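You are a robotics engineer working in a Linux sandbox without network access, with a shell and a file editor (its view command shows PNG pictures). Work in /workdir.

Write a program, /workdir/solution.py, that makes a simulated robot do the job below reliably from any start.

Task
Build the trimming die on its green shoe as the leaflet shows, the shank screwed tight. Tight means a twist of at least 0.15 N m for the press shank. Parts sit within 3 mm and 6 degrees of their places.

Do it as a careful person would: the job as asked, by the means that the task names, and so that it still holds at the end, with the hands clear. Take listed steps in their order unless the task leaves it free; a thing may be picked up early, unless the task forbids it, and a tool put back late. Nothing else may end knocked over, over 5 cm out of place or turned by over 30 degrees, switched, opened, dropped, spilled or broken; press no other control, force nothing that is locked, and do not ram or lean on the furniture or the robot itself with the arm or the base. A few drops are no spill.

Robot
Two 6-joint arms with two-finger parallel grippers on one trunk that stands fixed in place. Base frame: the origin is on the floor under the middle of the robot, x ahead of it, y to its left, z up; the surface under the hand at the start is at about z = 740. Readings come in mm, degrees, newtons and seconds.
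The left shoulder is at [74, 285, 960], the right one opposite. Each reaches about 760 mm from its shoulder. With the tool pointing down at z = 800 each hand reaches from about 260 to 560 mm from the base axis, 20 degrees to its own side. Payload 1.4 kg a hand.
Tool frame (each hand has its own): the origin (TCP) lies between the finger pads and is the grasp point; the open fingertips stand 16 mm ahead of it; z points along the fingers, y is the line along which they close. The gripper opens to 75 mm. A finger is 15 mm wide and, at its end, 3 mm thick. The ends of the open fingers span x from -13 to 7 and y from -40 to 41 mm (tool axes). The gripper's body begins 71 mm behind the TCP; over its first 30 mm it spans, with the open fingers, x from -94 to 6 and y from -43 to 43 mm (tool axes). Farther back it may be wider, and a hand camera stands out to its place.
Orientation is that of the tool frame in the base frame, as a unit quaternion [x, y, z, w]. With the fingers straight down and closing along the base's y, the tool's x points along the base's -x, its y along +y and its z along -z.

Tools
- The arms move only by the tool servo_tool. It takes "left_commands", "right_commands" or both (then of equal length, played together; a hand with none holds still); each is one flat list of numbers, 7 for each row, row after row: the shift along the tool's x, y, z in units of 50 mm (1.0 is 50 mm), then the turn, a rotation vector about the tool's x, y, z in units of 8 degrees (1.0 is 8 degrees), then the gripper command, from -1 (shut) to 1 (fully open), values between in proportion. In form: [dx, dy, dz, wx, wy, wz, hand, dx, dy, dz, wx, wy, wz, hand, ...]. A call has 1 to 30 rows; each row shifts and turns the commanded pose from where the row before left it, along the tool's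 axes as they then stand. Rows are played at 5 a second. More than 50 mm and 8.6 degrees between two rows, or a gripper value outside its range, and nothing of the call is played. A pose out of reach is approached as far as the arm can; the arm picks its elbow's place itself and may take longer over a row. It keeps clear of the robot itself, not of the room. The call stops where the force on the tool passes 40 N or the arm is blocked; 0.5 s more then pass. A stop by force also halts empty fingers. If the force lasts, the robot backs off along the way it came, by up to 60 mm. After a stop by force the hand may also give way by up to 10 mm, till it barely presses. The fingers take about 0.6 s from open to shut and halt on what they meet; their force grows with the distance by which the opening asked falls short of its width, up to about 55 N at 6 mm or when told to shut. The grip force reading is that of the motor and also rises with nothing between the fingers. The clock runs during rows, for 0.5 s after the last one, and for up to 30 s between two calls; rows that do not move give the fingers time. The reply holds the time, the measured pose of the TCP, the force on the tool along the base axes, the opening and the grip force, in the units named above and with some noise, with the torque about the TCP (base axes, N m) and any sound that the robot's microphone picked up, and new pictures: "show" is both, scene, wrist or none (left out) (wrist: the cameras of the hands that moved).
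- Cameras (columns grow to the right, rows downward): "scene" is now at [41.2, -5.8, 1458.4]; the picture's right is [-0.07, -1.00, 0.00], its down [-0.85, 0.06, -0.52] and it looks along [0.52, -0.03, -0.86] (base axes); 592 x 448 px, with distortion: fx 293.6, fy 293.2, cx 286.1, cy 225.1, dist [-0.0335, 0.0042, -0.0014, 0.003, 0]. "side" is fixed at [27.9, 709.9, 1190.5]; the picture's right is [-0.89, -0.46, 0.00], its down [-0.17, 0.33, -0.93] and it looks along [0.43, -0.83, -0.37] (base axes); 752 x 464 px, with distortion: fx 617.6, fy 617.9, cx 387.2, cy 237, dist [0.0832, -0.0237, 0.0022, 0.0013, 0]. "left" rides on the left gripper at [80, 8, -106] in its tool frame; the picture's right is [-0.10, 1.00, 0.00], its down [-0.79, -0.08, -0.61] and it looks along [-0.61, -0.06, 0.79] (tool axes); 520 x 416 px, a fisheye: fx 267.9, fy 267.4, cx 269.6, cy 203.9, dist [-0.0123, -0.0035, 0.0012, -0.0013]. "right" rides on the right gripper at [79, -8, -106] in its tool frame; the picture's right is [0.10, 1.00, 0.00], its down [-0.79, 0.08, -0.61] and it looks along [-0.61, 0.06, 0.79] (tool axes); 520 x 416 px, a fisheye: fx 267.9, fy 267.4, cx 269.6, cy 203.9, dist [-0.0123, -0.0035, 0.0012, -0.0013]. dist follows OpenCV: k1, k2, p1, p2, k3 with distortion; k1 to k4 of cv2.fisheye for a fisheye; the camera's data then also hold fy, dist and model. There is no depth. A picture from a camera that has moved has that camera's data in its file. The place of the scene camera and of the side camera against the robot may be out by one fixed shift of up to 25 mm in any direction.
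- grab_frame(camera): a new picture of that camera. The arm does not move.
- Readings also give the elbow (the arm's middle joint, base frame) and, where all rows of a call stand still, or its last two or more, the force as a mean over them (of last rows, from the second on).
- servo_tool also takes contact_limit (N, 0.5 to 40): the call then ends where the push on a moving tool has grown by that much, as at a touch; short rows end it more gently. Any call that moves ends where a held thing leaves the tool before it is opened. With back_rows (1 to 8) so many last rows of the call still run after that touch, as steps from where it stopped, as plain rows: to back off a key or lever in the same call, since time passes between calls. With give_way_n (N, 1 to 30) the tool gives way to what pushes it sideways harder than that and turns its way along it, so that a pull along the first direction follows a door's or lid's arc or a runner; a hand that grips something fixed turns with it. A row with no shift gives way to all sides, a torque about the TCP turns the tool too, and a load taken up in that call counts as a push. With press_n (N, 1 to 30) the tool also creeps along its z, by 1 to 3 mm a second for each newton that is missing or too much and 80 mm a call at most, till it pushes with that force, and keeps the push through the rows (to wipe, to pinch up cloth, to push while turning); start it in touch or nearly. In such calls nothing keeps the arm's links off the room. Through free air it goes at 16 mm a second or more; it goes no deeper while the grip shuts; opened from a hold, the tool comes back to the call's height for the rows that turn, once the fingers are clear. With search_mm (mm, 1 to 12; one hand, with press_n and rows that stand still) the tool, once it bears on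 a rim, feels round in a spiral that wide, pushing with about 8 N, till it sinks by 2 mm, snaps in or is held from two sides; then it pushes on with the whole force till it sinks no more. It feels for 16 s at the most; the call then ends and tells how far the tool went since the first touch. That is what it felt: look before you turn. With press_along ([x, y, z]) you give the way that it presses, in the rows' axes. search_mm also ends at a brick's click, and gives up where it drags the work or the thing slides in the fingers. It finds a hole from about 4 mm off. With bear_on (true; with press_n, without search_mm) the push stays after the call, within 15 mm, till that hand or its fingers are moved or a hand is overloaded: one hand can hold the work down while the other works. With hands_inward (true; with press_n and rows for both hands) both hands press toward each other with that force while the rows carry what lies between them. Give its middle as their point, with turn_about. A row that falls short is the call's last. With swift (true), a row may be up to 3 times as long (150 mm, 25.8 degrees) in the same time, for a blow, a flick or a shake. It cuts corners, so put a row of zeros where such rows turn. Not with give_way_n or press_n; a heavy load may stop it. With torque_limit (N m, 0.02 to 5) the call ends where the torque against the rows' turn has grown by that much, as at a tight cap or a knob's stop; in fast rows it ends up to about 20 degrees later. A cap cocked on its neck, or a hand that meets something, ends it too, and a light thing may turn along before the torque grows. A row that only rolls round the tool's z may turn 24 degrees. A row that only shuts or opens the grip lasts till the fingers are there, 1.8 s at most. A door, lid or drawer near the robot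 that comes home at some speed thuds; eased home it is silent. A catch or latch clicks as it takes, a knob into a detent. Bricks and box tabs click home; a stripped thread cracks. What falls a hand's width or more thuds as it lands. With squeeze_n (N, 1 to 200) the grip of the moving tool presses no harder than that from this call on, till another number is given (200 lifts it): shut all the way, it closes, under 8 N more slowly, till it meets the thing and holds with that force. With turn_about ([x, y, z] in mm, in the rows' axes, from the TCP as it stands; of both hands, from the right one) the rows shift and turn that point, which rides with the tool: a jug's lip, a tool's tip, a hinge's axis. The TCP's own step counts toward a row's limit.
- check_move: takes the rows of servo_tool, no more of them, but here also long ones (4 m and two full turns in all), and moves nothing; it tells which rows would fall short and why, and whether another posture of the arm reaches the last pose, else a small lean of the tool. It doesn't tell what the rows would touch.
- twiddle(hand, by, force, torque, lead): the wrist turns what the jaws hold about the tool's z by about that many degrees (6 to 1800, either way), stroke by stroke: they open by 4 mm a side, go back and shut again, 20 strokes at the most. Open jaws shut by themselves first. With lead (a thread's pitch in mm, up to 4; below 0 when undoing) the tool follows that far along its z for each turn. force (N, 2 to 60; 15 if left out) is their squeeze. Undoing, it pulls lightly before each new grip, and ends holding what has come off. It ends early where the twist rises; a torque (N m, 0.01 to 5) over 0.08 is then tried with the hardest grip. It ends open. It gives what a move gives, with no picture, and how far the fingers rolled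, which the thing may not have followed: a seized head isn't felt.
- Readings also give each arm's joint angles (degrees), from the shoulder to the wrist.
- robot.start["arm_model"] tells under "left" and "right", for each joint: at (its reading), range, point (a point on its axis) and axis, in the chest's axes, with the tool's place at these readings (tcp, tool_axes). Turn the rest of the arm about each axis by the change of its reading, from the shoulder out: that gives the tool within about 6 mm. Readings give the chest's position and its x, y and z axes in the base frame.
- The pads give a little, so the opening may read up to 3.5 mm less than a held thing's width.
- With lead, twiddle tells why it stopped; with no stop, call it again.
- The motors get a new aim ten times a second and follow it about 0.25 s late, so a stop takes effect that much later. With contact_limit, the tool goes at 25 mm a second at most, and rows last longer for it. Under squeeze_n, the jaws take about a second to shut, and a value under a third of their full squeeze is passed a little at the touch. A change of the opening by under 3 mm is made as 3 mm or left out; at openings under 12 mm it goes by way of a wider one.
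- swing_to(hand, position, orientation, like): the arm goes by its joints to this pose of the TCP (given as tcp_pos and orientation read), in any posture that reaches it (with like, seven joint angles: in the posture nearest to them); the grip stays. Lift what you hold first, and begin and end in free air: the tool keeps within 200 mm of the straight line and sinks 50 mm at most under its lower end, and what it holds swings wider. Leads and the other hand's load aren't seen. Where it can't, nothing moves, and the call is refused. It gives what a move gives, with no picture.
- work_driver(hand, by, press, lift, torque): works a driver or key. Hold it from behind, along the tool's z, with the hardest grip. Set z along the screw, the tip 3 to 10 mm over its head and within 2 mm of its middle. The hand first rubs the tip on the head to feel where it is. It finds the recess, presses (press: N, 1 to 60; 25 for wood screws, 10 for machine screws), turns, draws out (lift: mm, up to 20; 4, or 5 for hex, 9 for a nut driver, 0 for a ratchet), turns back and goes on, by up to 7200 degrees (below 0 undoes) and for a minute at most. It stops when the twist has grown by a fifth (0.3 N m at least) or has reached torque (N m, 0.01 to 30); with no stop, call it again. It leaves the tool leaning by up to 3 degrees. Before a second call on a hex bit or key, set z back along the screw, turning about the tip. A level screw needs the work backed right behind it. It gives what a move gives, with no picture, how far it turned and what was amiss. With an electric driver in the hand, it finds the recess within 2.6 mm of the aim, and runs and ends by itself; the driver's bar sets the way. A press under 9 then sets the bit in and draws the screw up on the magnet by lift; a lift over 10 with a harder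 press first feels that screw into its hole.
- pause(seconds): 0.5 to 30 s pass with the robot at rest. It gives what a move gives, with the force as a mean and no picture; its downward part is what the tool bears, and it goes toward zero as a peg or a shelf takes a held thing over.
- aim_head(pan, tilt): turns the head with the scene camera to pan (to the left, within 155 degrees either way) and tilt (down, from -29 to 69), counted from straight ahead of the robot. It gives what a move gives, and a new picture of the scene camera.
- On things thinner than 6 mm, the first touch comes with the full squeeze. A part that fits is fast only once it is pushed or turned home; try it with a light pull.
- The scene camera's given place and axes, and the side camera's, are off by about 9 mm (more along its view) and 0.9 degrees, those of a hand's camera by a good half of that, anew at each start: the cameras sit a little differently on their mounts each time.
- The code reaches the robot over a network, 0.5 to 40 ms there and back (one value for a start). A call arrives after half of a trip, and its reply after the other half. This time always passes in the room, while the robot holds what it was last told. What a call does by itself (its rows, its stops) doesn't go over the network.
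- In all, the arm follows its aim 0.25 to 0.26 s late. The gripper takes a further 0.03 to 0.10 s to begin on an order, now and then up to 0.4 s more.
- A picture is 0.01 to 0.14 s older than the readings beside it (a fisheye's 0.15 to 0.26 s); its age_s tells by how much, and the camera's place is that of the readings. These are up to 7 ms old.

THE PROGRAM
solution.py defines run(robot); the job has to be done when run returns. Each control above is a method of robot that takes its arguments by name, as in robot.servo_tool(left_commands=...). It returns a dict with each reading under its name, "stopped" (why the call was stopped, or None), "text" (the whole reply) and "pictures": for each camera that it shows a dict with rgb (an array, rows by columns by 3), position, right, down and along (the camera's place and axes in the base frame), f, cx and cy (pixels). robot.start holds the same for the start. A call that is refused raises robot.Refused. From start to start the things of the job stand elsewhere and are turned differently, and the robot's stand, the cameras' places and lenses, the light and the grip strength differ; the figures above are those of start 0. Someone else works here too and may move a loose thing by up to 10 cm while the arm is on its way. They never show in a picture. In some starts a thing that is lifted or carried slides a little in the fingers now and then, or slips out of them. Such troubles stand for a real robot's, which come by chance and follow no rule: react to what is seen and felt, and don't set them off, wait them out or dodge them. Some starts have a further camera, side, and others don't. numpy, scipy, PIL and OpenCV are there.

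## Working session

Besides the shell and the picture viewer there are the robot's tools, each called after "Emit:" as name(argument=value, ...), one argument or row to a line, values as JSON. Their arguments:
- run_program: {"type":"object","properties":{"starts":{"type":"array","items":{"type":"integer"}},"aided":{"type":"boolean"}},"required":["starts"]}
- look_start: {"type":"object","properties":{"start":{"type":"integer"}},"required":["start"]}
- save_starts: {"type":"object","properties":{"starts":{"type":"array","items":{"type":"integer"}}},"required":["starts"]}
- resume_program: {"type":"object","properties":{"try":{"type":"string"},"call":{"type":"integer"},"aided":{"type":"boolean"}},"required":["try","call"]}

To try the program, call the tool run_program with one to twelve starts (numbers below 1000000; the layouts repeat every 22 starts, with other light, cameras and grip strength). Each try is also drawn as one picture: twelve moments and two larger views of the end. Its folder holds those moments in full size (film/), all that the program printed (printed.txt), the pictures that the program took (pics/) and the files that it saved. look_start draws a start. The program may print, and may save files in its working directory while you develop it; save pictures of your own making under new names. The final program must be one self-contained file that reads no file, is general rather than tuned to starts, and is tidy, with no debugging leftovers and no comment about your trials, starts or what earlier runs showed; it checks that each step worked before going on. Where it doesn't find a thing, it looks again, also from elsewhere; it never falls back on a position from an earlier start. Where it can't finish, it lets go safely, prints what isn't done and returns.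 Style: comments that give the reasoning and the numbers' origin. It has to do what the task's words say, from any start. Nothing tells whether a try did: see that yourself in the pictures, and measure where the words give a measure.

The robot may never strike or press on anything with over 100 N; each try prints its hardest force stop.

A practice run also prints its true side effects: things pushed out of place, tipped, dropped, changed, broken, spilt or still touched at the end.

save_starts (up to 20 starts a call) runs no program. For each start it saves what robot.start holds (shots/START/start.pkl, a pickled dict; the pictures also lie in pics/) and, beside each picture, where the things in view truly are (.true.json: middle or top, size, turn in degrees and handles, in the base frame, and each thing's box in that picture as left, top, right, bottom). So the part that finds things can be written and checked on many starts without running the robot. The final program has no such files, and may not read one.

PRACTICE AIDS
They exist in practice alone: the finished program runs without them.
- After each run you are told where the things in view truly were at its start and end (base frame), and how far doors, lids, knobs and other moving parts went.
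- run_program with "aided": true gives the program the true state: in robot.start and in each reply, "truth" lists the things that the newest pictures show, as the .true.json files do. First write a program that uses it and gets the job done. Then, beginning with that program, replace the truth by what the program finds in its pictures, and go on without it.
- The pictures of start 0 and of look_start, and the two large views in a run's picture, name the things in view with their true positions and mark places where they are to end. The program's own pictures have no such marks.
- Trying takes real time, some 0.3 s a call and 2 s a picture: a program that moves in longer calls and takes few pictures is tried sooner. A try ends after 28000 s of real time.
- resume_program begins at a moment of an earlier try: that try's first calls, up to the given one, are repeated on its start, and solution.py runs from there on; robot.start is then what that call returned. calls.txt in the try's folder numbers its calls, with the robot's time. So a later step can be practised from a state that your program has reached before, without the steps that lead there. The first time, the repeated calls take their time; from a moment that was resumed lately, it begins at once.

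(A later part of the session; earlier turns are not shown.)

```bash
cd /workdir && cat src/c_arm.py src/d_space.py
```

```text
# ---------------------------------------------------------------------------
# The gripper, in its tool frame. The fingertips and the body are from the robot's
# description; the outline of the fingers and the camera's bracket are from pictures.
# ---------------------------------------------------------------------------

TIP, WIDE_OPEN = 16.0, 75.0
FINGER = np.array([(TIP, -5, 2.2), (-13, -27, 7.5), (-50, -77, 23.1), (-64, -98, 23.1)])  # z, -x end, thickness
FINGER_EDGE = 7.0  # its +x end, which faces the camera
HAND = np.array([box((-98, 8), (-46, 46), (-170, -58)), box((0, 102), (-22, 22), (-134, -104))])


def finger_corners(gap, side):
    return np.array([[(x, side * (gap / 2 + t), z) for x in (FINGER_EDGE, end) for t in (0, thick)]
                     for z, end, thick in FINGER])


def finger_shape(gap):
    """The edges that the hand's camera sees against the room: outer side, inner slope and tip."""
    rows = []
    for side in (-1, 1):
        c = finger_corners(gap, side)
        for a, b in ((c[0, 1], c[1, 1]), (c[1, 1], c[2, 1]), (c[0, 2], 0.2 * c[0, 2] + 0.8 * c[1, 2])):
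            rows.append(edge_rows(np.linspace(a, b, 14)[2:-2], unit(b - a), (1, 0, 0), (0, side, 0), SHARP))
        tip = np.linspace(c[0, 0], c[0, 1], 6)[1:-1] - 2.1 * UP  # its corner is rounded off
        rows.append(edge_rows(tip, (0, 1, 0), (1, 0, 0), (0, 0, 1), SHARP))
    return Shape(rows, [])


def camera_mount(side):
    """The hand camera's nominal pose in the tool frame, as the pictures' data give it."""
    return shift(79.5, 7.4 * side, -106.1) @ rz(5.6 * side) @ ry(-37.76) @ rz(90)


def mask_gripper(shot, mount, gap):
    """Takes the hand's own fingers and body out of a shot, with 2 pixels to spare."""
    pieces = [c[i:i + 2].reshape(-1, 3) for c in (finger_corners(gap, -1), finger_corners(gap, 1)) for i in range(3)]
    pieces += [np.array([(x, y, z) for x in (-90, 9) for y in (y0, y0 + 25) for z in (-60, -170)])
               for y0 in range(-50, 50, 25)]
    own = np.zeros_like(shot.free)
    for points in pieces:
        points = np.r_[points, ((points[:, None] + points) / 2).reshape(-1, 3)]
        uv = shot.lens(carry(inv(mount), points))
        cv2.fillConvexPoly(own, cv2.convexHull(np.round(uv).astype(np.int32)), 1)
    shot.free[cv2.dilate(own, np.ones((5, 5))) > 0] = 0
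    rows, columns = np.indices(own.shape)
    shot.free[np.hypot(columns - shot.centre[0], rows - shot.centre[1]) > LENS_CIRCLE * shot.focus[0]] = 0


LENS_CIRCLE = 1.0  # radians from the view's middle to the black corners of a fisheye picture

# ---------------------------------------------------------------------------
# Calibration. The hand lies degrees away from where the motors read it, so one Kalman
# filter learns both arms' errors from pictures of the shoe, whose place it learns too.
# ---------------------------------------------------------------------------

# For each arm, six numbers of each kind. The means and sigmas come from fitting this model
# to pictures of the shoe from all over the bench.
ARM_ERRORS = (
    ([0] * 6, [0.9, 0.7, 0.7, 2.5, 2.5, 2.8]),                                     # joint offsets
    ([0] * 6, [0.03, 0.03, 0.04, 0.05, 0.05, 0.05]),                               # the rest, at this posture
    ([0, 0.035, 0, 0.26, 0.2, 0], [0.001, 0.025, 0.035, 0.08, 0.07, 0.1]),         # sag, degrees a N m
    ([-0.15, -0.04, 0, 0.01, -0.04, -0.03], [0.03] * 6),                           # play, by way of travel
    ([0, 0.27, 0.17, 0.08, 0.08, 0], [0.001, 0.001, 0.001, 0.05, 0.05, 0.06]),     # play, by side of the weight
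    ([0] * 6, [3, 3, 6, 0.006, 0.006, 0.006]),                                     # the camera on its mount
    ([0, 0, 3, 0, -0.009, 0], [8, 4, 3, 0.006, 0.006, 0.0001]),                    # the arm on the trunk
)
PER_ARM = 6 * len(ARM_ERRORS)
POSTURE_MEMORY = 40.0  # degrees of joint travel over which the "rest" is forgotten
SHOT_NOISE = spread(0.12, 0.12, 0.12, 0.04, 0.04, 0.04)  # of a camera's pose, from rounded readings


class Calibration:
    def __init__(self):
        means, sigmas = (np.tile(np.ravel([e[i] for e in ARM_ERRORS]), 2) for i in (0, 1))
        self.x, self.P = np.r_[means, 0.0, 0.0, 0.0], np.diag(np.r_[sigmas, 1, 1, 1] ** 2)

    @staticmethod
    def block(side, kind):
        first = (0 if side > 0 else PER_ARM) + 6 * kind
        return slice(first, first + 6)

    def error(self, side, causes):
        """True joint angles less the read ones, given what each of the first five kinds goes with."""
        return sum(self.x[self.block(side, k)] * cause for k, cause in enumerate(causes))

    def mount(self, side):
        return camera_mount(side) @ step_pose(self.x[self.block(side, 5)])

    def stand(self, side):
        """Takes the frame in which the arm reads its pose to the room's."""
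        return shift(*arm_base(side)) @ step_pose(self.x[self.block(side, 6)]) @ shift(*-arm_base(side))

    def camera(self, side, q, causes):
        return self.stand(side) @ tool_pose(side, q + self.error(side, causes)) @ self.mount(side)

    def shoe(self):
        return shift(*self.x[-3:-1], SHOE_TOP) @ rz(self.x[-1])

    def set_shoe(self, T, mm, degrees):
        self.x[-3:] = *T[:2, 3], heading(T[:3, 0])
        self.P[-3:], self.P[:, -3:] = 0, 0
        self.P[-3:, -3:] = np.diag([mm, mm, degrees]) ** 2

    def travelled(self, side, degrees):
        rest, keep = self.block(side, 1), math.exp(-degrees / POSTURE_MEMORY)
        self.x[rest] *= keep
        self.P[rest] *= keep
        self.P[:, rest] *= keep
        self.P[rest, rest] += (1 - keep ** 2) * np.diag(ARM_ERRORS[1][1]) ** 2

    def camera_slopes(self, side, q, causes):
        """The camera's step, in its own axes, for a unit of each state."""
        G = np.zeros((6, len(self.x)))
        J = step_in(inv(self.mount(side))) @ jacobian(side, q + self.error(side, causes))
        for k, cause in enumerate(causes):
            G[:, self.block(side, k)] = J * cause
        G[:, self.block(side, 5)] = np.eye(6)
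        G[:, self.block(side, 6)] = step_in(inv(self.camera(side, q, causes)) @ shift(*arm_base(side)))
        return G

    def learn(self, fit, G, noise):
        """Takes in a fit whose shape steps by G for a unit of each state, unless it is too strange."""
        change, P, surprise = kalman(self.P, fit.rows @ G, fit.values,
                                     np.eye(len(fit.rows)) + fit.rows @ noise @ fit.rows.T)
        if surprise < 40:
            self.x, self.P = self.x + change, P
        return surprise < 40

    def learn_from_shoe(self, shot, blockers=()):
        to_shoe = step_in(inv(self.shoe()) @ shot.T)
        G = -to_shoe @ self.camera_slopes(*shot.taken)
        G[:2, -3:-1], G[5, -1] = self.shoe()[:2, :2].T, np.pi / 180
        noise = to_shoe @ SHOT_NOISE @ to_shoe.T
        fit = Fit(shot, SHOE, self.shoe(), G @ self.P @ G.T + noise, blockers)
        fit.used = fit.score > 0.4 and fit.count > 50 and self.learn(fit, G, noise)
        shot.T = self.camera(*shot.taken)
        return fit

    def learn_from_fingers(self, arm, shot):
        mount = self.mount(arm.side)
        G = np.zeros((6, len(self.x)))
        G[:, self.block(arm.side, 5)] = -step_in(mount)
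        noise = spread(0.4, 0.15, 0.4, 0.3, 0.3, 0.3)
        fit = Fit(Shot(shot.picture, np.eye(4)), finger_shape(arm.gap), inv(mount), G @ self.P @ G.T + noise)
        return fit.score > 0.5 and self.learn(fit, G, noise)


# ---------------------------------------------------------------------------
# Moving an arm
# ---------------------------------------------------------------------------

# The joints are springs with friction. These figures come from comparing commands with readings.
GIVE = np.degrees([1 / 80, 1 / 80, 1 / 80, 1 / 10, 1 / 10, 1 / 10])  # degrees for a N m
FLEX = np.array([0, 0.04, 0.03, 0.26, 0.2, 0.2])  # and so many more in the gears, which the motors cannot read
LAG = np.array([0.27, 0.21, 0.2, 0.35, 0.45, 0.42])  # degrees by which a moving joint trails its command
LAG_BY_LOAD = np.array([0, 0.055, 0.05, 0.07, 0.07, 0])  # and so many more for each N m that it bears
STILL = np.array([0.03, 0.06, 0.06, 0.08, 0.1, 0.15])  # joint moves too small to be worth making
ROW_MM, ROW_DEGREES, ROWS_PER_CALL = 44.0, 7.6, 30  # a little under the limits of servo_tool
ROW_UNITS = np.repeat([50.0, math.radians(8)], 3)


class Arm:
    def __init__(self, robot, name, calibration):
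        self.robot, self.name, self.side, self.calibration = robot, name, SIDES[name], calibration
        self.q, self.grip, self.stop = None, 1.0, None
        self.load = (0.0, np.zeros(3))  # newtons that pull the tool down (a push counts below 0), and where
        self.way = np.zeros(6)  # for each joint, which way it last ran
        self.lag = LAG.copy()
        self.doubt = np.tile(np.diag([0.3, 0.08]) ** 2, (6, 1, 1))  # covariance of each joint's aim and lag
        self.read(robot.start)
        self.aim = self.q.copy()  # the joint angles of the commanded pose, which is never reported

    def read(self, reply):
        reading = lambda key: np.array(reply[f"{self.name}_{key}"], float)
        T = pose(Rotation.from_quat(reading("orientation")).as_matrix(), reading("tcp_pos"))
        q = np.delete(reading("joint angles"), 2)
        # The pose and the joint angles are both rounded; blend them by their precision.
        J, miss = jacobian(self.side, q), step_of(inv(tool_pose(self.side, q)) @ T)
        q = q + kalman(0.04 ** 2 * np.eye(6), J, miss, spread(0.1, 0.1, 0.1, 0.07, 0.07, 0.07))[0]
        if self.q is not None:
            self.calibration.travelled(self.side, norm(q - self.q))
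        self.q, self.reply = q, reply
        self.gap, self.force = float(reading("finger_gap")), reading("ft_force")

    def strain(self, q, way):
        """What the calibration's errors go with, how far a load bends the gears, and how far the command has to lead the joints."""
        extra = joint_torques(self.side, q, [(6, *self.load)])
        own = joint_torques(self.side, q, LINK_WEIGHTS)
        lead = way * (self.lag + LAG_BY_LOAD * abs(own + extra)) - GIVE * extra
        leaning = np.tanh((own + extra) / (1, 0.8, 0.5, 0.1, 0.06, 0.03))
        return np.array([np.ones(6), np.ones(6), own, way, leaning]), FLEX * extra, lead

    def state(self):
        causes, flex, _ = self.strain(self.q, self.way)
        return self.side, self.q + flex, causes

    def joints(self):
        side, q, causes = self.state()
        return q + self.calibration.error(side, causes)

    def links(self, q):
        stand = self.calibration.stand(self.side)
        return [stand @ F for F in links(self.side, q)]

    def joints_for(self, T):
        return joints_for(self.side, inv(self.calibration.stand(self.side)) @ T)

    def tool(self):
        return self.links(self.joints())[6]

    def play(self, aims, rest=0, **options):
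        """Sends one row for each set of commanded joint angles, then rows that stand still."""
        poses = tool_pose(self.side, np.vstack([self.aim, *aims]))
        rows = []
        for whole in inv(poses[:-1]) @ poses[1:]:
            step = step_of(whole)
            count = math.ceil(max(norm(step[:3]) / 49.5, math.degrees(norm(step[3:])) / 8.5, 0.1))
            parts = steps_poses(np.linspace(0, step, count + 1))
            rows += [np.r_[step_of(part) / ROW_UNITS, self.grip] for part in inv(parts[:-1]) @ parts[1:]]
        rows += [np.r_[np.zeros(6), self.grip]] * rest
        for first in range(0, len(rows), ROWS_PER_CALL):
            commands = np.ravel(rows[first:first + ROWS_PER_CALL]).tolist()
            self.read(self.robot.servo_tool(**{f"{self.name}_commands": commands}, **options))
            if self.reply["stopped"] or any("out of reach" in key for key in self.reply):
                self.stop = self.reply["stopped"] or "out of reach"
                self.read(self.robot.pause(seconds=1.0))
                self.aim, self.doubt[:, 0, 0] = self.q.copy(), 9  # the robot now aims near where it stands
                return False
        self.aim = np.array(aims[-1]) if len(aims) else self.aim
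        return True

    def follow(self, path, pace=1.0, rest=0, free=True, **options):
        """Moves along straight lines between true joint angles, at that share of the top speed."""
        path = np.vstack([self.joints(), *path])
        fine = np.vstack([path[:1]] + [np.linspace(a, b, 13)[1:] for a, b in zip(path, path[1:])])
        poses = tool_pose(self.side, fine)
        steps = inv(poses[:-1]) @ poses[1:]
        length = np.r_[0, np.cumsum(np.maximum(norm(steps[:, :3, 3]) / ROW_MM, np.degrees(
            Rotation.from_matrix(steps[:, :3, :3]).magnitude()) / ROW_DEGREES) + 1e-9)]
        # Short rows at both ends keep the arm from overshooting and leave room for the lag.
        count = math.ceil(length[-1] / pace + 1.3)
        speeds = np.minimum(1, np.minimum(0.4 + 0.4 * np.arange(count), 0.3 + 0.35 * np.arange(count)[::-1]) / pace)
        marks = np.cumsum(speeds) / speeds.sum() * length[-1]
        way, turned, aims, run = self.way, path[0], [], np.zeros(6)
        for q in np.array([np.interp(marks, length, column) for column in fine.T]).T:
            turning = abs(q - turned) > STILL
            run = np.where(turning, np.where(np.sign(q - turned) == way, run, 0) + abs(q - turned), run)
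            way, turned = np.where(turning, np.sign(q - turned), way), np.where(turning, q, turned)
            causes, flex, lead = self.strain(q, way)
            aims.append(q - self.calibration.error(self.side, causes) - flex + lead)
        done = self.play(aims, rest, **options)
        self.way = way
        self.doubt += np.diag([0.02, 0.003]) ** 2 * (1 + norm(path[-1] - path[0]))
        if done and free and rest:
            self.learn_lead(path[-1] - self.joints(), run > 0.5)
        return done

    def learn_lead(self, miss, ran):
        """In free air a joint that has run some way ends on its mark, and any other within its lag of it."""
        for j in range(6):
            H, noise = ([1, self.way[j]], 0.2) if ran[j] else ([1, 0], 0.7)
            if abs(miss[j]) > 1.5:
                self.doubt[j, 0, 0] += miss[j] ** 2
            change, self.doubt[j], _ = kalman(self.doubt[j], np.array([H]), miss[[j]], noise ** 2)
            self.aim[j] -= change[0]
            self.lag[j] += change[1]

    def glide(self, T, pace=1.0, rest=0, **options):
        """Moves the tool along a straight line."""
        start = self.tool()
        step = step_of(inv(start) @ T)
        count = math.ceil(norm(step[:3]) / 15 + 0.01)
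        path = self.joints_for(start @ steps_poses(np.linspace(0, step, count + 1)[1:]))
        return np.isfinite(path).all() and self.follow(path, pace, rest, **options)

    def set_opening(self, gap):
        """The fingers follow with the next rows."""
        self.grip = float(np.clip(2 * gap / WIDE_OPEN - 1, -1, 1))

    def shoot(self):
        picture = self.robot.grab_frame(camera=self.name)["pictures"][self.name]
        shot = Shot(picture, self.calibration.camera(*self.state()))
        shot.taken = self.state()
        mask_gripper(shot, self.calibration.mount(self.side), self.gap)
        return shot
# ---------------------------------------------------------------------------
# Clearance and routes
# ---------------------------------------------------------------------------

# The robot's own platform, neck and arm bases, as check_move reports them.
BODY = np.array([box((-200, 160), (-450, 450), (780, 850)), drum(50, (850, 1500)),
                 *[drum(62, (850, 1010), x=60, y=y) for y in (-300, 300)]])


def hand_balls(gap):
    """The gripper as balls (x, y, z, radius), close enough together that no pin fits between."""
    balls = []
    for z in np.r_[TIP - 1.2, 11, 6, 0, np.arange(-7, -60, -8.0)]:
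        end, thick = (np.interp(-z, -FINGER[:, 0], FINGER[:, k]) for k in (1, 2))
        r = thick / 2
        xs = np.linspace(FINGER_EDGE - 0.8 * r, end + r, max(3, round((FINGER_EDGE - end) / (5 + r))))
        balls += [(x, side * (gap / 2 + r), z, r) for x in xs for side in (-1, 1)]
    balls += [(x, y, -76, 18) for x in np.linspace(-82, -9, 4) for y in np.linspace(-32, 32, 4)]
    balls += [(-44, 0, z, 36) for z in (-105, -135, -166)]
    balls += [(x, 0, -122, 12) for x in (0, 22, 44, 66)] + [(88, y, -119, 17) for y in (-8, 8)]
    return np.array(balls)


def ball_clearance(solids, T, balls):
    return (distance_to(solids, carry(T, balls[:, :3])) - balls[:, 3]).min(-1)


def arm_clearance(arm, q, solids, balls):
    """The least room around the hand's balls, and around the wrist and forearm (45 mm thick)."""
    F = arm.links(q)
    wrist, elbow = F[3][..., :3, 3], F[2][..., :3, 3]
    limb = np.stack([F[4][..., :3, 3], wrist, 0.7 * wrist + 0.3 * elbow, 0.4 * wrist + 0.6 * elbow], -2)
    return np.minimum(ball_clearance(solids, F[6], balls), distance_to(solids, limb).min(-1) - 45)


def travel(a, b):
    """The effort of a joint move, in degrees of the big joints."""
    return norm((a - b) * (1, 1, 1, 0.6, 0.6, 0.4))


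def route(arm, goal, solids, balls, margin=14.0):
    """Joint angles that take the arm to the goal and pass the solids by the margin, or None."""
    def clear(a, b, room_at_ends):
        moves = carry(arm.links(np.array([a, (a + b) / 2, b]))[6], balls[::4, :3])
        count = int(norm(np.diff(moves, axis=0)).max(1).sum() / 16) + 3
        t = np.linspace(0, 1, count)
        # Next to an end that is tight itself, only ask that the room opens up on the way.
        wanted = np.minimum(margin, np.minimum(room_at_ends[0] + 2 * t * count, room_at_ends[1] + 2 * (1 - t) * count))
        return all((arm_clearance(arm, a + t[part, None] * (b - a), solids, balls) > wanted[part] - 1).all()
                   for part in (slice(count // 2 % 4, None, 4), slice(None)))

    def ways_up(q):
        T, room = arm.links(q)[6], arm_clearance(arm, q, solids, balls)
        inward = unit((arm_base(arm.side) - T[:3, 3]) * (1, 1, 0))
        offsets = np.array([UP * up + inward * back for up, back in
                            ((35, 0), (80, 0), (80, 60), (140, 0), (140, 100), (210, 60), (210, 180), (40, 120))])
        raised = arm.joints_for(shift(*offsets.T) @ T)
        return [(q, room)] + [(v, margin) for v in raised[joint_room(raised) > 1] if clear(q, v, (room, margin))]

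    start = arm.joints()
    ends = arm_clearance(arm, np.array([start, goal]), solids, balls)
    if clear(start, goal, ends):
        return [goal]
    ups, downs = ways_up(start), ways_up(goal)
    pairs = sorted(((a, b) for a in ups for b in downs),
                   key=lambda p: travel(start, p[0][0]) + travel(p[0][0], p[1][0]) + travel(p[1][0], goal))
    for (a, room_a), (b, room_b) in pairs:
        if clear(a, b, (room_a, room_b)):
            return [a, b, goal]
    for (a, room_a), (b, room_b) in pairs[::-1]:
        over = np.r_[(a[0] + b[0]) / 2, 0, 85, 80, (a[4:] + b[4:]) / 2]  # drawn in and high up
        if clear(a, over, (room_a, margin)) and clear(over, b, (margin, room_b)):
            return [a, over, b, goal]
    return None


def tilted(yaw, pitch, roll=0.0):
    """A tool pointing down, turned by yaw, its fingers swung away from the camera's side by pitch."""
    return rz(yaw) @ ry(-np.asarray(pitch, float)) @ rx(roll) @ DOWN


def viewpoints(arm, target, ranges, aside=15.0, count=1500):
    """Random postures whose camera has the target well clear of the fingers; with the camera's places."""
    rng = np.random.default_rng(1)
    towards = heading(target - arm_base(arm.side))
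    T = tilted(towards + rng.uniform(-115, 115, count), rng.uniform(-40, 50, count), rng.uniform(-30, 30, count))
    camera = T @ arm.calibration.mount(arm.side)
    sight = camera @ ry(rng.uniform(-aside, aside, count)) @ rx(rng.uniform(18, 28, count))
    eyes = target - sight[:, :3, 2] * rng.uniform(*ranges, (count, 1))
    q = arm.joints_for(moved_to(T, eyes - camera[:, :3, 3]))
    good = joint_room(q) > 6
    return q[good], eyes[good]
```

```bash
cd /workdir && cat src/e_parts.py src/f_find.py src/g_plan.py src/h_job.py
```

```text
# ---------------------------------------------------------------------------
# The parts. Each has its origin in its middle and z up as it is built in. The sizes
# were measured by fitting these shapes to pictures from the hand cameras.
# ---------------------------------------------------------------------------

TABLE_TOP, MAT_TOP, SHOE_TOP = 740.0, 752.0, 784.0
DOWEL_PLACES = [(x, y) for x in (-38, 38) for y in (-25, 25)]
PILLAR_PLACES = [(-76, 0), (76, 0)]
SHOE = Shape([prism(oblong((-105, 105), (-54.9, 54.9)), (-31, 0), step=7),
              prism(oval(30.5, 10.7), (-31, 0), hole=True),
              *[prism(oval(6.2, x=x, y=y), (-31, 0), hole=True) for x, y in DOWEL_PLACES],
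              *[prism(oval(8.2, x=x, y=y), (-31, 0), hole=True) for x, y in PILLAR_PLACES]],
             [box((-105, 105), (-55, 55), (-32, 0))])  # its origin is on its top


def tube(radius, height, bore=0.0):
    return turned([(radius, -height / 2), (radius, height / 2)], (bore, bore))


def plate(thickness, opening, hole):
    z = (-thickness / 2, thickness / 2)
    return Shape([prism(oblong((-96, 96), (-22.9, 22.9)), z, step=6), prism(oval(*opening), z, hole=True),
                  *[prism(oval(hole, x=x), z, hole=True) for x, _ in PILLAR_PLACES]], [box((-96, 96), (-23, 23), z)])


def die_block():
    z, notch = (-9, 9), oval(32, 11.6, y=19, start=0, end=-181)
    return Shape([prism(np.r_[[(-52, 19.2), (-52, -19.2), (52, -19.2), (52, 19.2)], notch], z),
                  *[prism(oval(6.8, x=x, y=-5.5), z, hole=True) for x in (-38, 38)]],
                 [box((-52, 52), (-19.3, 7.5), z),
                  *[hull([(end * x, y, h) for x, y in ((12, 7.5), (27, 12), (32, 19.3), (52, 19.3), (52, 0), (12, 0))
                          for h in z]) for end in (-1, 1)]])


def punch():
    blade, head, stud = (-27, 17.5), (17.5, 27), (27, 39)
    return Shape([prism(oval(30, 10), blade), prism(oblong((-36.3, 36.3), (-15.4, 15.4)), head), prism(oval(4.5), stud)],
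                 [drum(30, blade, 10), box((-36.3, 36.3), (-15.4, 15.4), head), drum(4.7, stud)])


PAD = np.array([(0, 4), (0, 8), (0, 12), (3, 11)], float)  # spots on a finger's pad, as (x, z)


def grips(width, face, middles, pitches=range(-96, 97, 6), rolls=(0,), base=np.eye(4)):
    """Ways to close the jaws along y on a face (x range, z range), with a pad's middle near one of the
    given (x, z): the tool's poses in the part's frame, the width, and a cost for a weak or skew hold."""
    k, spot, pitch, roll = (v.ravel() for v in np.meshgrid(range(len(middles)), range(len(PAD)), pitches, rolls))
    aside, ahead = PAD[spot].T
    x, z = np.array(middles, float)[k].T
    G = shift(x, 0, z) @ rx(roll) @ tilted(0, pitch) @ shift(-aside, 0, -ahead)
    points = np.array([(u, 0, v) for u in np.arange(face[0][0], face[0][1] + 0.1, 2) for v in np.arange(*face[1], 1.0)])
    across, _, along = np.moveaxis(carry(inv(G), points + 0.5 * UP), -1, 0)
    on = ((-14 < along) & (along < TIP - 1) & (across < FINGER_EDGE - 1)
          & (across > np.interp(-along, -FINGER[:, 0], FINGER[:, 1]) + 1))
    count = on.sum(1) + 1e-9
    scatter = sum((on * v ** 2).sum(1) / count - ((on * v).sum(1) / count) ** 2 for v in (across, along))
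    span = np.sqrt(12 * np.maximum(scatter, 0))  # the length of a line of contact that resists twisting as well
    cost = (12 / np.maximum(span, 1)) ** 2 + (ahead / 12) ** 3 + (roll / 5) ** 2 + (x / 10) ** 2 + (pitch / 70) ** 2
    good = span > 5.5
    return base @ G[good], np.full(good.sum(), width), cost[good]


class Kind:
    """What is known about one kind of part, and the seats (poses in the shoe's frame) that it goes to."""

    def __init__(self, name, shape, ways, seats, lead, weight, push=6.0, turns=24, flips=False):
        self.name, self.shape, self.seats = name, shape, seats
        self.grips, self.widths, self.costs = (np.concatenate(column) for column in zip(*ways))
        self.lead = lead  # how far above its seat it first meets what guides it
        self.weight, self.push = weight, push  # newtons; the push is what it gets at its seat
        self.round = turns > 2
        self.spins = rz(np.arange(turns) * 360 / turns)
        self.likes = np.concatenate([self.spins, self.spins @ rx(180)]) if flips else self.spins
        points = shape.edges[shape.edges[:, 12] != RIM, :3]
        _, picks = np.unique(np.round(points / 7), axis=0, return_index=True)
        self.points, self.corners = points[picks], points[ConvexHull(points).vertices]


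def seats(places, z):
    return [shift(x, y, z) for x, y in places]


def round_grips(radius, z, middles):
    return [grips(2 * radius, ((0, 0), z), [(0, m) for m in middles])]


def flat_grips(width, x, z, middles, y=0.0):
    return [grips(width, ((-x, x), z), middles, range(-66, 67, 6), (-12, -8, -4, 0, 4, 8, 12), shift(y=y))]


PIN = Kind("dowel pin", turned([(5.3, -22), (5.8, -21), (5.8, 21), (5.3, 22)]), round_grips(6, (-21, 21), (12, 15, 18)),
           seats(DOWEL_PLACES, -6), 28, 0.4, 18, flips=True)
BLOCK = Kind("die block", die_block(), flat_grips(27.6, 16, (-9, 9), [(0, 2), (0, 6)], -5.5),
             [rz(turn) @ shift(0, -19.5, 9) for turn in (0, 180)], 16, 4.0, turns=1)
PILLAR = Kind("guide pillar", tube(7.8, 122), round_grips(8, (-60, 60), (15, 30, 45, 54)), seats(PILLAR_PLACES, 33), 28, 1.9, 14)
COLLAR = Kind("stop collar", tube(12.9, 23.6, 8.6), round_grips(13, (-12, 12), (0, 4, 8)),
              seats(PILLAR_PLACES, 12), 94, 0.4, flips=True)
STRIPPER = Kind("stripper plate", plate(8, (33.8, 13.8), 9.2), flat_grips(46, 30, (-4, 4), [(x, z) for x in (-8, 0, 8) for z in (0, 3)]),
                [shift(z=28)], 70, 4.0, turns=2)
SPRING = Kind("die spring", tube(13.5, 27.4, 8.6), round_grips(13.5, (-14, 14), (0, 4, 8)),
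              seats(PILLAR_PLACES, 46), 62, 0.2, flips=True)
PLATE = Kind("punch plate", plate(10, (32, 12.2), 11.7), flat_grips(46, 30, (-5, 5), [(x, z) for x in (-8, 0, 8) for z in (0, 3)]),
             [shift(z=65)], 34, 5.3, turns=2)
BUSH = Kind("guide bush", turned([(11.2, -8.8), (11.2, 0), (14.3, 0), (14.3, 8.8)], (8.7, 8.7)),
            round_grips(14.4, (0, 9), (3, 4.5, 6)), seats(PILLAR_PLACES, 69), 34, 0.4, 14)
PUNCH = Kind("punch", punch(), flat_grips(31, 30, (18, 27), [(x, z) for x in (-8, 0, 8) for z in (21, 24)]),
             [shift(z=52.5)], 44.5, 4.9, turns=2)
SHANK = Kind("press shank", turned([(12, -19.3), (12, 3.7), (9.7, 4.2), (12, 13.4), (12, 19.3)], (4.8, 0)),
             round_grips(12, (-19, 19), (-4, 2, 8)), [shift(z=98.8)], 12, 1.2)
KINDS = [PIN, BLOCK, PILLAR, COLLAR, STRIPPER, SPRING, PLATE, BUSH, PUNCH, SHANK]  # in the leaflet's order


class Part:
    def __init__(self, kind, T, cov=None):
        self.kind, self.T, self.cov = kind, T, spread(2, 2, 1, 1, 1, 2) if cov is None else cov
        self.seat = None  # its pose in the shoe's frame, once it is built in

    def solids(self):
        return placed(self.T, self.kind.shape.solids)
# ---------------------------------------------------------------------------
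# Finding things
# ---------------------------------------------------------------------------

BENCH_X, BENCH_Y = (150.0, 830.0), (-620.0, 620.0)  # what the two arms can reach of the bench


def plan_grid(cell, z):
    x, y = np.meshgrid(np.arange(*BENCH_X, cell), np.arange(*BENCH_Y, cell), indexing="ij")
    return np.dstack([x, y, np.full_like(x, z)])


def find_shoe(shot):
    """The shoe is the greenest patch of its size, greener than the mat around it; its edges then fix it."""
    cell = 4.0
    grid = plan_grid(cell, SHOE_TOP)
    light = np.log(sample(shot.rgb, shot.pixel(grid)).astype(np.float32) + 12)
    green = light[..., 1] - (light[..., 0] * 2 + light[..., 2]) / 3
    span = np.arange(-140, 141, cell)
    best = (-1.0,)
    for yaw in range(0, 180, 6):
        local = abs(np.dstack(np.meshgrid(span, span, indexing="ij")) @ rz(yaw)[:2, :2])
        inside, around = (local < (105, 55)).all(2), (local < (125, 75)).all(2)
        scores = cv2.filter2D(green, -1, inside / inside.sum() - 0.7 * (around ^ inside) / (around ^ inside).sum())
        best = max(best, (scores.max(), yaw, *grid.reshape(-1, 3)[scores.argmax()]))
    return Fit(shot, SHOE, shift(*best[2:]) @ rz(best[1]), spread(9, 9, 3, 1, 1, 5))
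# ---------------------------------------------------------------------------
# Choosing grasps
# ---------------------------------------------------------------------------

JAW_ROOM = 6.0  # between a part and each open finger: three times the arm's usual miss
HOVER = 45.0  # above a grasp, from where the camera still sees the part's foot


def raised(arm, T, height):
    """Joint angles for tool poses lifted by that much, and drawn in a little where the arm is at full stretch."""
    q = arm.joints_for(shift(z=height) @ T)
    inward = unit((arm_base(arm.side) - T[..., :3, 3]) * (1, 1, 0)) * 0.4 * height + UP * height
    return np.where(joint_room(q)[..., None] > 2, q, arm.joints_for(shift(*np.moveaxis(inward, -1, 0)) @ T))


class Stances:
    """How an arm can stand to hold a part at pose T: for each grip, a cost for each pose that looks alike.

    The hand has to come and go straight from above, and to reach as far as rise above T too.
    """

    def __init__(self, arm, kind, T, solids, rise, likes, grips=None, widths=None):
        self.arm, self.likes, self.poses = arm, likes, T @ likes
        grips, widths = (kind.grips, kind.widths) if grips is None else (grips, widths)
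        self.tools = self.poses @ grips[:, None]
        self.solids = np.concatenate([solids, placed(T, kind.shape.solids)])
        self.gaps = np.minimum(widths + 2 * JAW_ROOM, WIDE_OPEN)
        self.q = arm.joints_for(self.tools)
        room = np.where(self.tools[..., 2, 2] < 0.2, joint_room(self.q), -1)  # never from below
        near = room > 1
        room[near] = np.minimum(room[near], joint_room(arm.joints_for(shift(z=rise) @ self.tools[near])))
        self.costs = np.where(room > 1, 6 / np.maximum(room, 1), np.inf)
        self.checked = np.zeros(len(grips), bool)

    def check(self, rows):
        """Adds the cost of tight room to those grips; this is the slow part, so it is done on demand."""
        for gap in np.unique(self.gaps[rows]):
            chosen = np.zeros(len(self.checked), bool)
            chosen[rows] = ~self.checked[rows] & (self.gaps[rows] == gap)
            self.checked |= chosen
            at = np.nonzero(chosen[:, None] & np.isfinite(self.costs))
            if not len(at[0]):
                continue
            balls = hand_balls(gap)
            room = distance_to(self.solids, carry(self.tools[at], balls[:, :3])) - balls[:, 3]
            # An error of the hand's angle counts for more the farther a ball is from the fingertips.
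            room = (room / (1 + norm(balls[:, :3] - TIP * UP) / 70)).min(1)
            self.costs[at] += np.where(room > 1.0, (3 / np.maximum(room, 1.0)) ** 2, np.inf)

    def best(self):
        return self.costs.min(1)


def best_grip(costs, *stances):
    """The grip with the least cost over some stances: (cost, its number)."""
    while True:
        total = costs + sum(s.best() for s in stances)
        order = np.argsort(total)[:24]
        order = order[np.isfinite(total[order])]
        if not len(order):
            return np.inf, None
        if all(s.checked[order[0]] for s in stances):
            return total[order[0]], order[0]
        for s in stances:
            s.check(order)
# ---------------------------------------------------------------------------
# The job
# ---------------------------------------------------------------------------

PARK = np.array([-60.0, 5, 80, 80, 90, 0])  # swung out to the arm's own side, out of the head camera's view


class Trouble(Exception):
    """A step has not gone as planned."""


class Job:
    def __init__(self, robot):
        self.robot, self.calibration = robot, Calibration()
        self.arms = [Arm(robot, name, self.calibration) for name in SIDES]
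        self.parts, self.fixtures = [], np.zeros((0, FACES, 4))
        self.held, self.in_hand = None, None  # the part in the jaws, and its pose in the tool frame

    def solids(self, *without):
        return np.concatenate([BODY, self.fixtures, placed(self.calibration.shoe(), SHOE.solids)]
                              + [part.solids() for part in self.parts if part not in without])

    def take_turn(self, arm):
        """Only one arm is over the bench at a time."""
        for other in self.arms:
            if other is not arm and abs(other.q - PARK).max() > 10:
                self.go(other, PARK, 0)

    def go(self, arm, q, rest=3):
        balls = hand_balls(WIDE_OPEN * (arm.grip + 1) / 2 if self.held is None else arm.gap)
        if self.held:
            points = carry(self.in_hand, self.held.kind.points)
            balls = np.r_[balls, np.c_[points, np.zeros(len(points))]]
        path = route(arm, q, self.solids(self.held), balls)
        if path is None:
            raise Trouble("no clear way for the arm")
        if not arm.follow(path, 0.7 if self.held else 1.0, rest):
            raise Trouble(f"the arm was stopped: {arm.stop}")

    def look(self, arm):
        """A picture from the hand, which also serves to calibrate if the shoe is in it."""
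        shot = arm.shoot()
        if self.held:
            self.held.T = arm.tool() @ self.in_hand
        shot.shoe = self.calibration.learn_from_shoe(
            shot, np.concatenate([self.fixtures] + [part.solids() for part in self.parts]))
        for part in self.parts:
            if part.seat is not None:
                part.T = self.calibration.shoe() @ part.seat
        if self.held:
            self.held.T = arm.tool() @ self.in_hand
        return shot

    def calibrate(self, arm, solids):
        """Eight pictures of the shoe from postures as different as can be; two of them also show the fingers."""
        self.take_turn(arm)
        shoe = self.calibration.shoe()[:3, 3]
        q, eyes = viewpoints(arm, shoe, (200, 430), 25)
        good = ((arm_clearance(arm, q, solids, hand_balls(WIDE_OPEN)) > 15)
                & (angle(eyes - shoe, UP) < 52) & (eyes[:, 0] < shoe[0] + 40))
        q, eyes = q[good], eyes[good]
        chosen = [np.argmin(angle(eyes - shoe, UP) + abs(norm(eyes - shoe) - 300) / 5)]
        while len(chosen) < 8:
            chosen.append(norm(q[:, None] - q[chosen]).min(1).argmax())
        for count in range(8):
            k = min(chosen, key=lambda k: travel(q[k], arm.q)) if count else chosen[0]
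            chosen.remove(k)
            arm.set_opening(20 if count == 1 else WIDE_OPEN)
            self.go(arm, q[k])
            shot = arm.shoot()
            if count < 2:
                self.calibration.learn_from_fingers(arm, shot)
                shot.T = self.calibration.camera(*shot.taken)
            self.calibration.learn_from_shoe(shot)
            yield shot

    # -- Holding a part --

    def held_pose(self, arm):
        return arm.tool() @ self.in_hand

    def bring(self, arm, T, pace, rest=2, push=0.0, free=False):
        """Moves the held part straight to pose T, leaning on it with that many newtons."""
        arm.load = (self.held.kind.weight - push, self.in_hand[:3, 3])
        if not arm.glide(T @ inv(self.in_hand), pace, rest, free=free):
            raise Trouble(f"the arm was stopped: {arm.stop}")

    def refit(self, arm, part, cov):
        T, _, scores = locate([self.look(arm)], part.kind.shape, part.T, in_frame(part.T, cov), self.solids(part))
        return T, np.nan_to_num(scores[0])

    def pick(self, arm, part, stances, g):
        kind = part.kind
        part.T, grip = stances.poses[stances.costs[g].argmin()], kind.grips[g]
        self.take_turn(arm)
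        arm.set_opening(stances.gaps[g])
        self.go(arm, raised(arm, part.T @ grip, HOVER))
        part.T, score = self.refit(arm, part, spread(2, 2, 0.7, 0.5, 0.5, 2))
        arm.glide(shift(z=22) @ part.T @ grip, 0.6, 2)
        arm.glide(part.T @ grip, 0.15, 2)
        before = arm.tool()
        arm.grip = -1.0
        arm.play([], 5, squeeze_n=200)
        # The jaws centre and square what they close on; in their own plane it stays where it stood.
        miss = step_of(inv(arm.tool()) @ part.T @ grip) * (1, 0, 1, 0, 1, 0)
        self.held, self.in_hand = part, step_pose(miss) @ inv(grip)
        self.bring(arm, shift(z=45) @ self.held_pose(arm), 0.3, 3, free=True)

    def seek(self, arm, goal, pecks=14):
        """Sets the part down lightly, each time where its guide is now likeliest to be, until it sinks in."""
        kind = self.held.kind
        off = lambda: (self.held_pose(arm) - goal)[:3, 3]
        grid = np.stack(np.meshgrid(*[np.arange(-8, 8.1, 0.5)] * 2), -1).reshape(-1, 2)
        chance = (1 + norm(grid) ** 2 / 5) ** -2
        caught = lambda at: 1 / (1 + (norm(grid - at[..., None, :]) / 1.8) ** 4)
        drift = np.zeros(2)
        for count in range(pecks):
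            aim = grid[(caught(grid) @ chance).argmax()]
            at = lambda z: shift(*aim - drift, kind.lead + z) @ goal
            self.bring(arm, at(8), 0.25, 1, free=not count)
            # A command far below the surface would make the part skid; a push that is fed forward does not.
            self.bring(arm, at(-1), 0.1, 1)
            landed = off()[:2]
            for push in (3.0, 11.0) if kind.round else (3.0,):
                self.bring(arm, at(-2), 0.1, push=push)
                if off()[2] < kind.lead - 4.5:
                    return off()[:2] / 4 + landed / 4
            chance *= 1 - 0.9 * caught((landed + off()[:2]) / 2)
            drift += 0.6 * (landed - aim)
        raise Trouble(f"the {kind.name} did not go in")

    def lower(self, arm, goal):
        """Takes the part down to its seat, pushing harder wherever it sticks; gives the height that is left."""
        height = lambda: (self.held_pose(arm) - goal)[2, 3]
        push, left, most = 1.0, height(), self.held.kind.push
        while True:
            self.bring(arm, shift(z=max(left - (22 if push < 5 else 6), min(left - 1, -1))) @ goal, 0.2, push=push)
            before, left = left, height()
            if before - left < 2:
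                if push >= most:
                    break
                push = min(push + 6, most)
        self.bring(arm, shift(z=left) @ goal, 0.1, push=1)
        return height()

    def release(self, arm, gap, rise):
        part = self.held
        part.T, self.held = self.held_pose(arm), None
        arm.set_opening(gap)
        arm.load = (0.0, np.zeros(3))
        arm.glide(arm.tool(), 0.2, 4, free=False)
        arm.glide(shift(z=rise) @ arm.tool(), 0.4, 3)

    def press_home(self, arm, part):
        """Presses on top of a tight part with the fingertips, which cannot wedge it as a grip can."""
        top = carry(self.calibration.shoe() @ part.seat, part.kind.corners[:, 2].max() * UP)
        edge = np.array([FINGER_EDGE - 2, 0, TIP - 1])
        tools = moved_to(tilted(heading(top - arm_base(arm.side)), np.arange(12, 50, 2)), top) @ shift(*-edge)
        T = tools[np.argmax(joint_room(arm.joints_for(shift(z=30) @ tools)) > 4)]
        height = lambda: (arm.tool() - T)[2, 3]
        arm.set_opening(3)
        self.go(arm, arm.joints_for(shift(z=30) @ T))
        self.look(arm)
        arm.glide(shift(z=part.T[2, 3] - SHOE_TOP - part.seat[2, 3]) @ T, 0.1, 1, free=False)
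        for push in (4, 10, 16, 21, 25, 29, 33):
            before = np.inf
            while before - height() > 2:
                before, arm.load = height(), (-push, edge)
                arm.glide(shift(z=max(before - 2, -2)) @ T, 0.1, 2, free=False)
            if height() < 1 and push > 20:
                break
        arm.load = (-2.0, edge)
        arm.glide(shift(z=height()) @ T, 0.1, 2, free=False)
        left, arm.load = height(), (0.0, np.zeros(3))
        arm.glide(shift(z=30) @ T, 0.3, 3)
        return left

    def build_in(self, arm, seat, spin, gap):
        part, kind = self.held, self.held.kind
        goal = lambda: self.calibration.shoe() @ seat @ spin
        self.go(arm, raised(arm, shift(z=kind.lead + 8) @ goal() @ inv(self.in_hand), 14))
        self.refit(arm, part, spread(1, 1, 1, 1, 1, 1))
        off = self.seek(arm, goal())
        left = self.lower(arm, shift(*off) @ goal())
        self.release(arm, gap, max(HOVER, kind.lead + 10))
        part.seat, part.T = seat, shift(z=left) @ self.calibration.shoe() @ seat
        if left > 2 and kind is PIN:
            self.press_home(arm, part)
        self.refit(arm, part, spread(1, 1, 4, 1, 1, 1))
```

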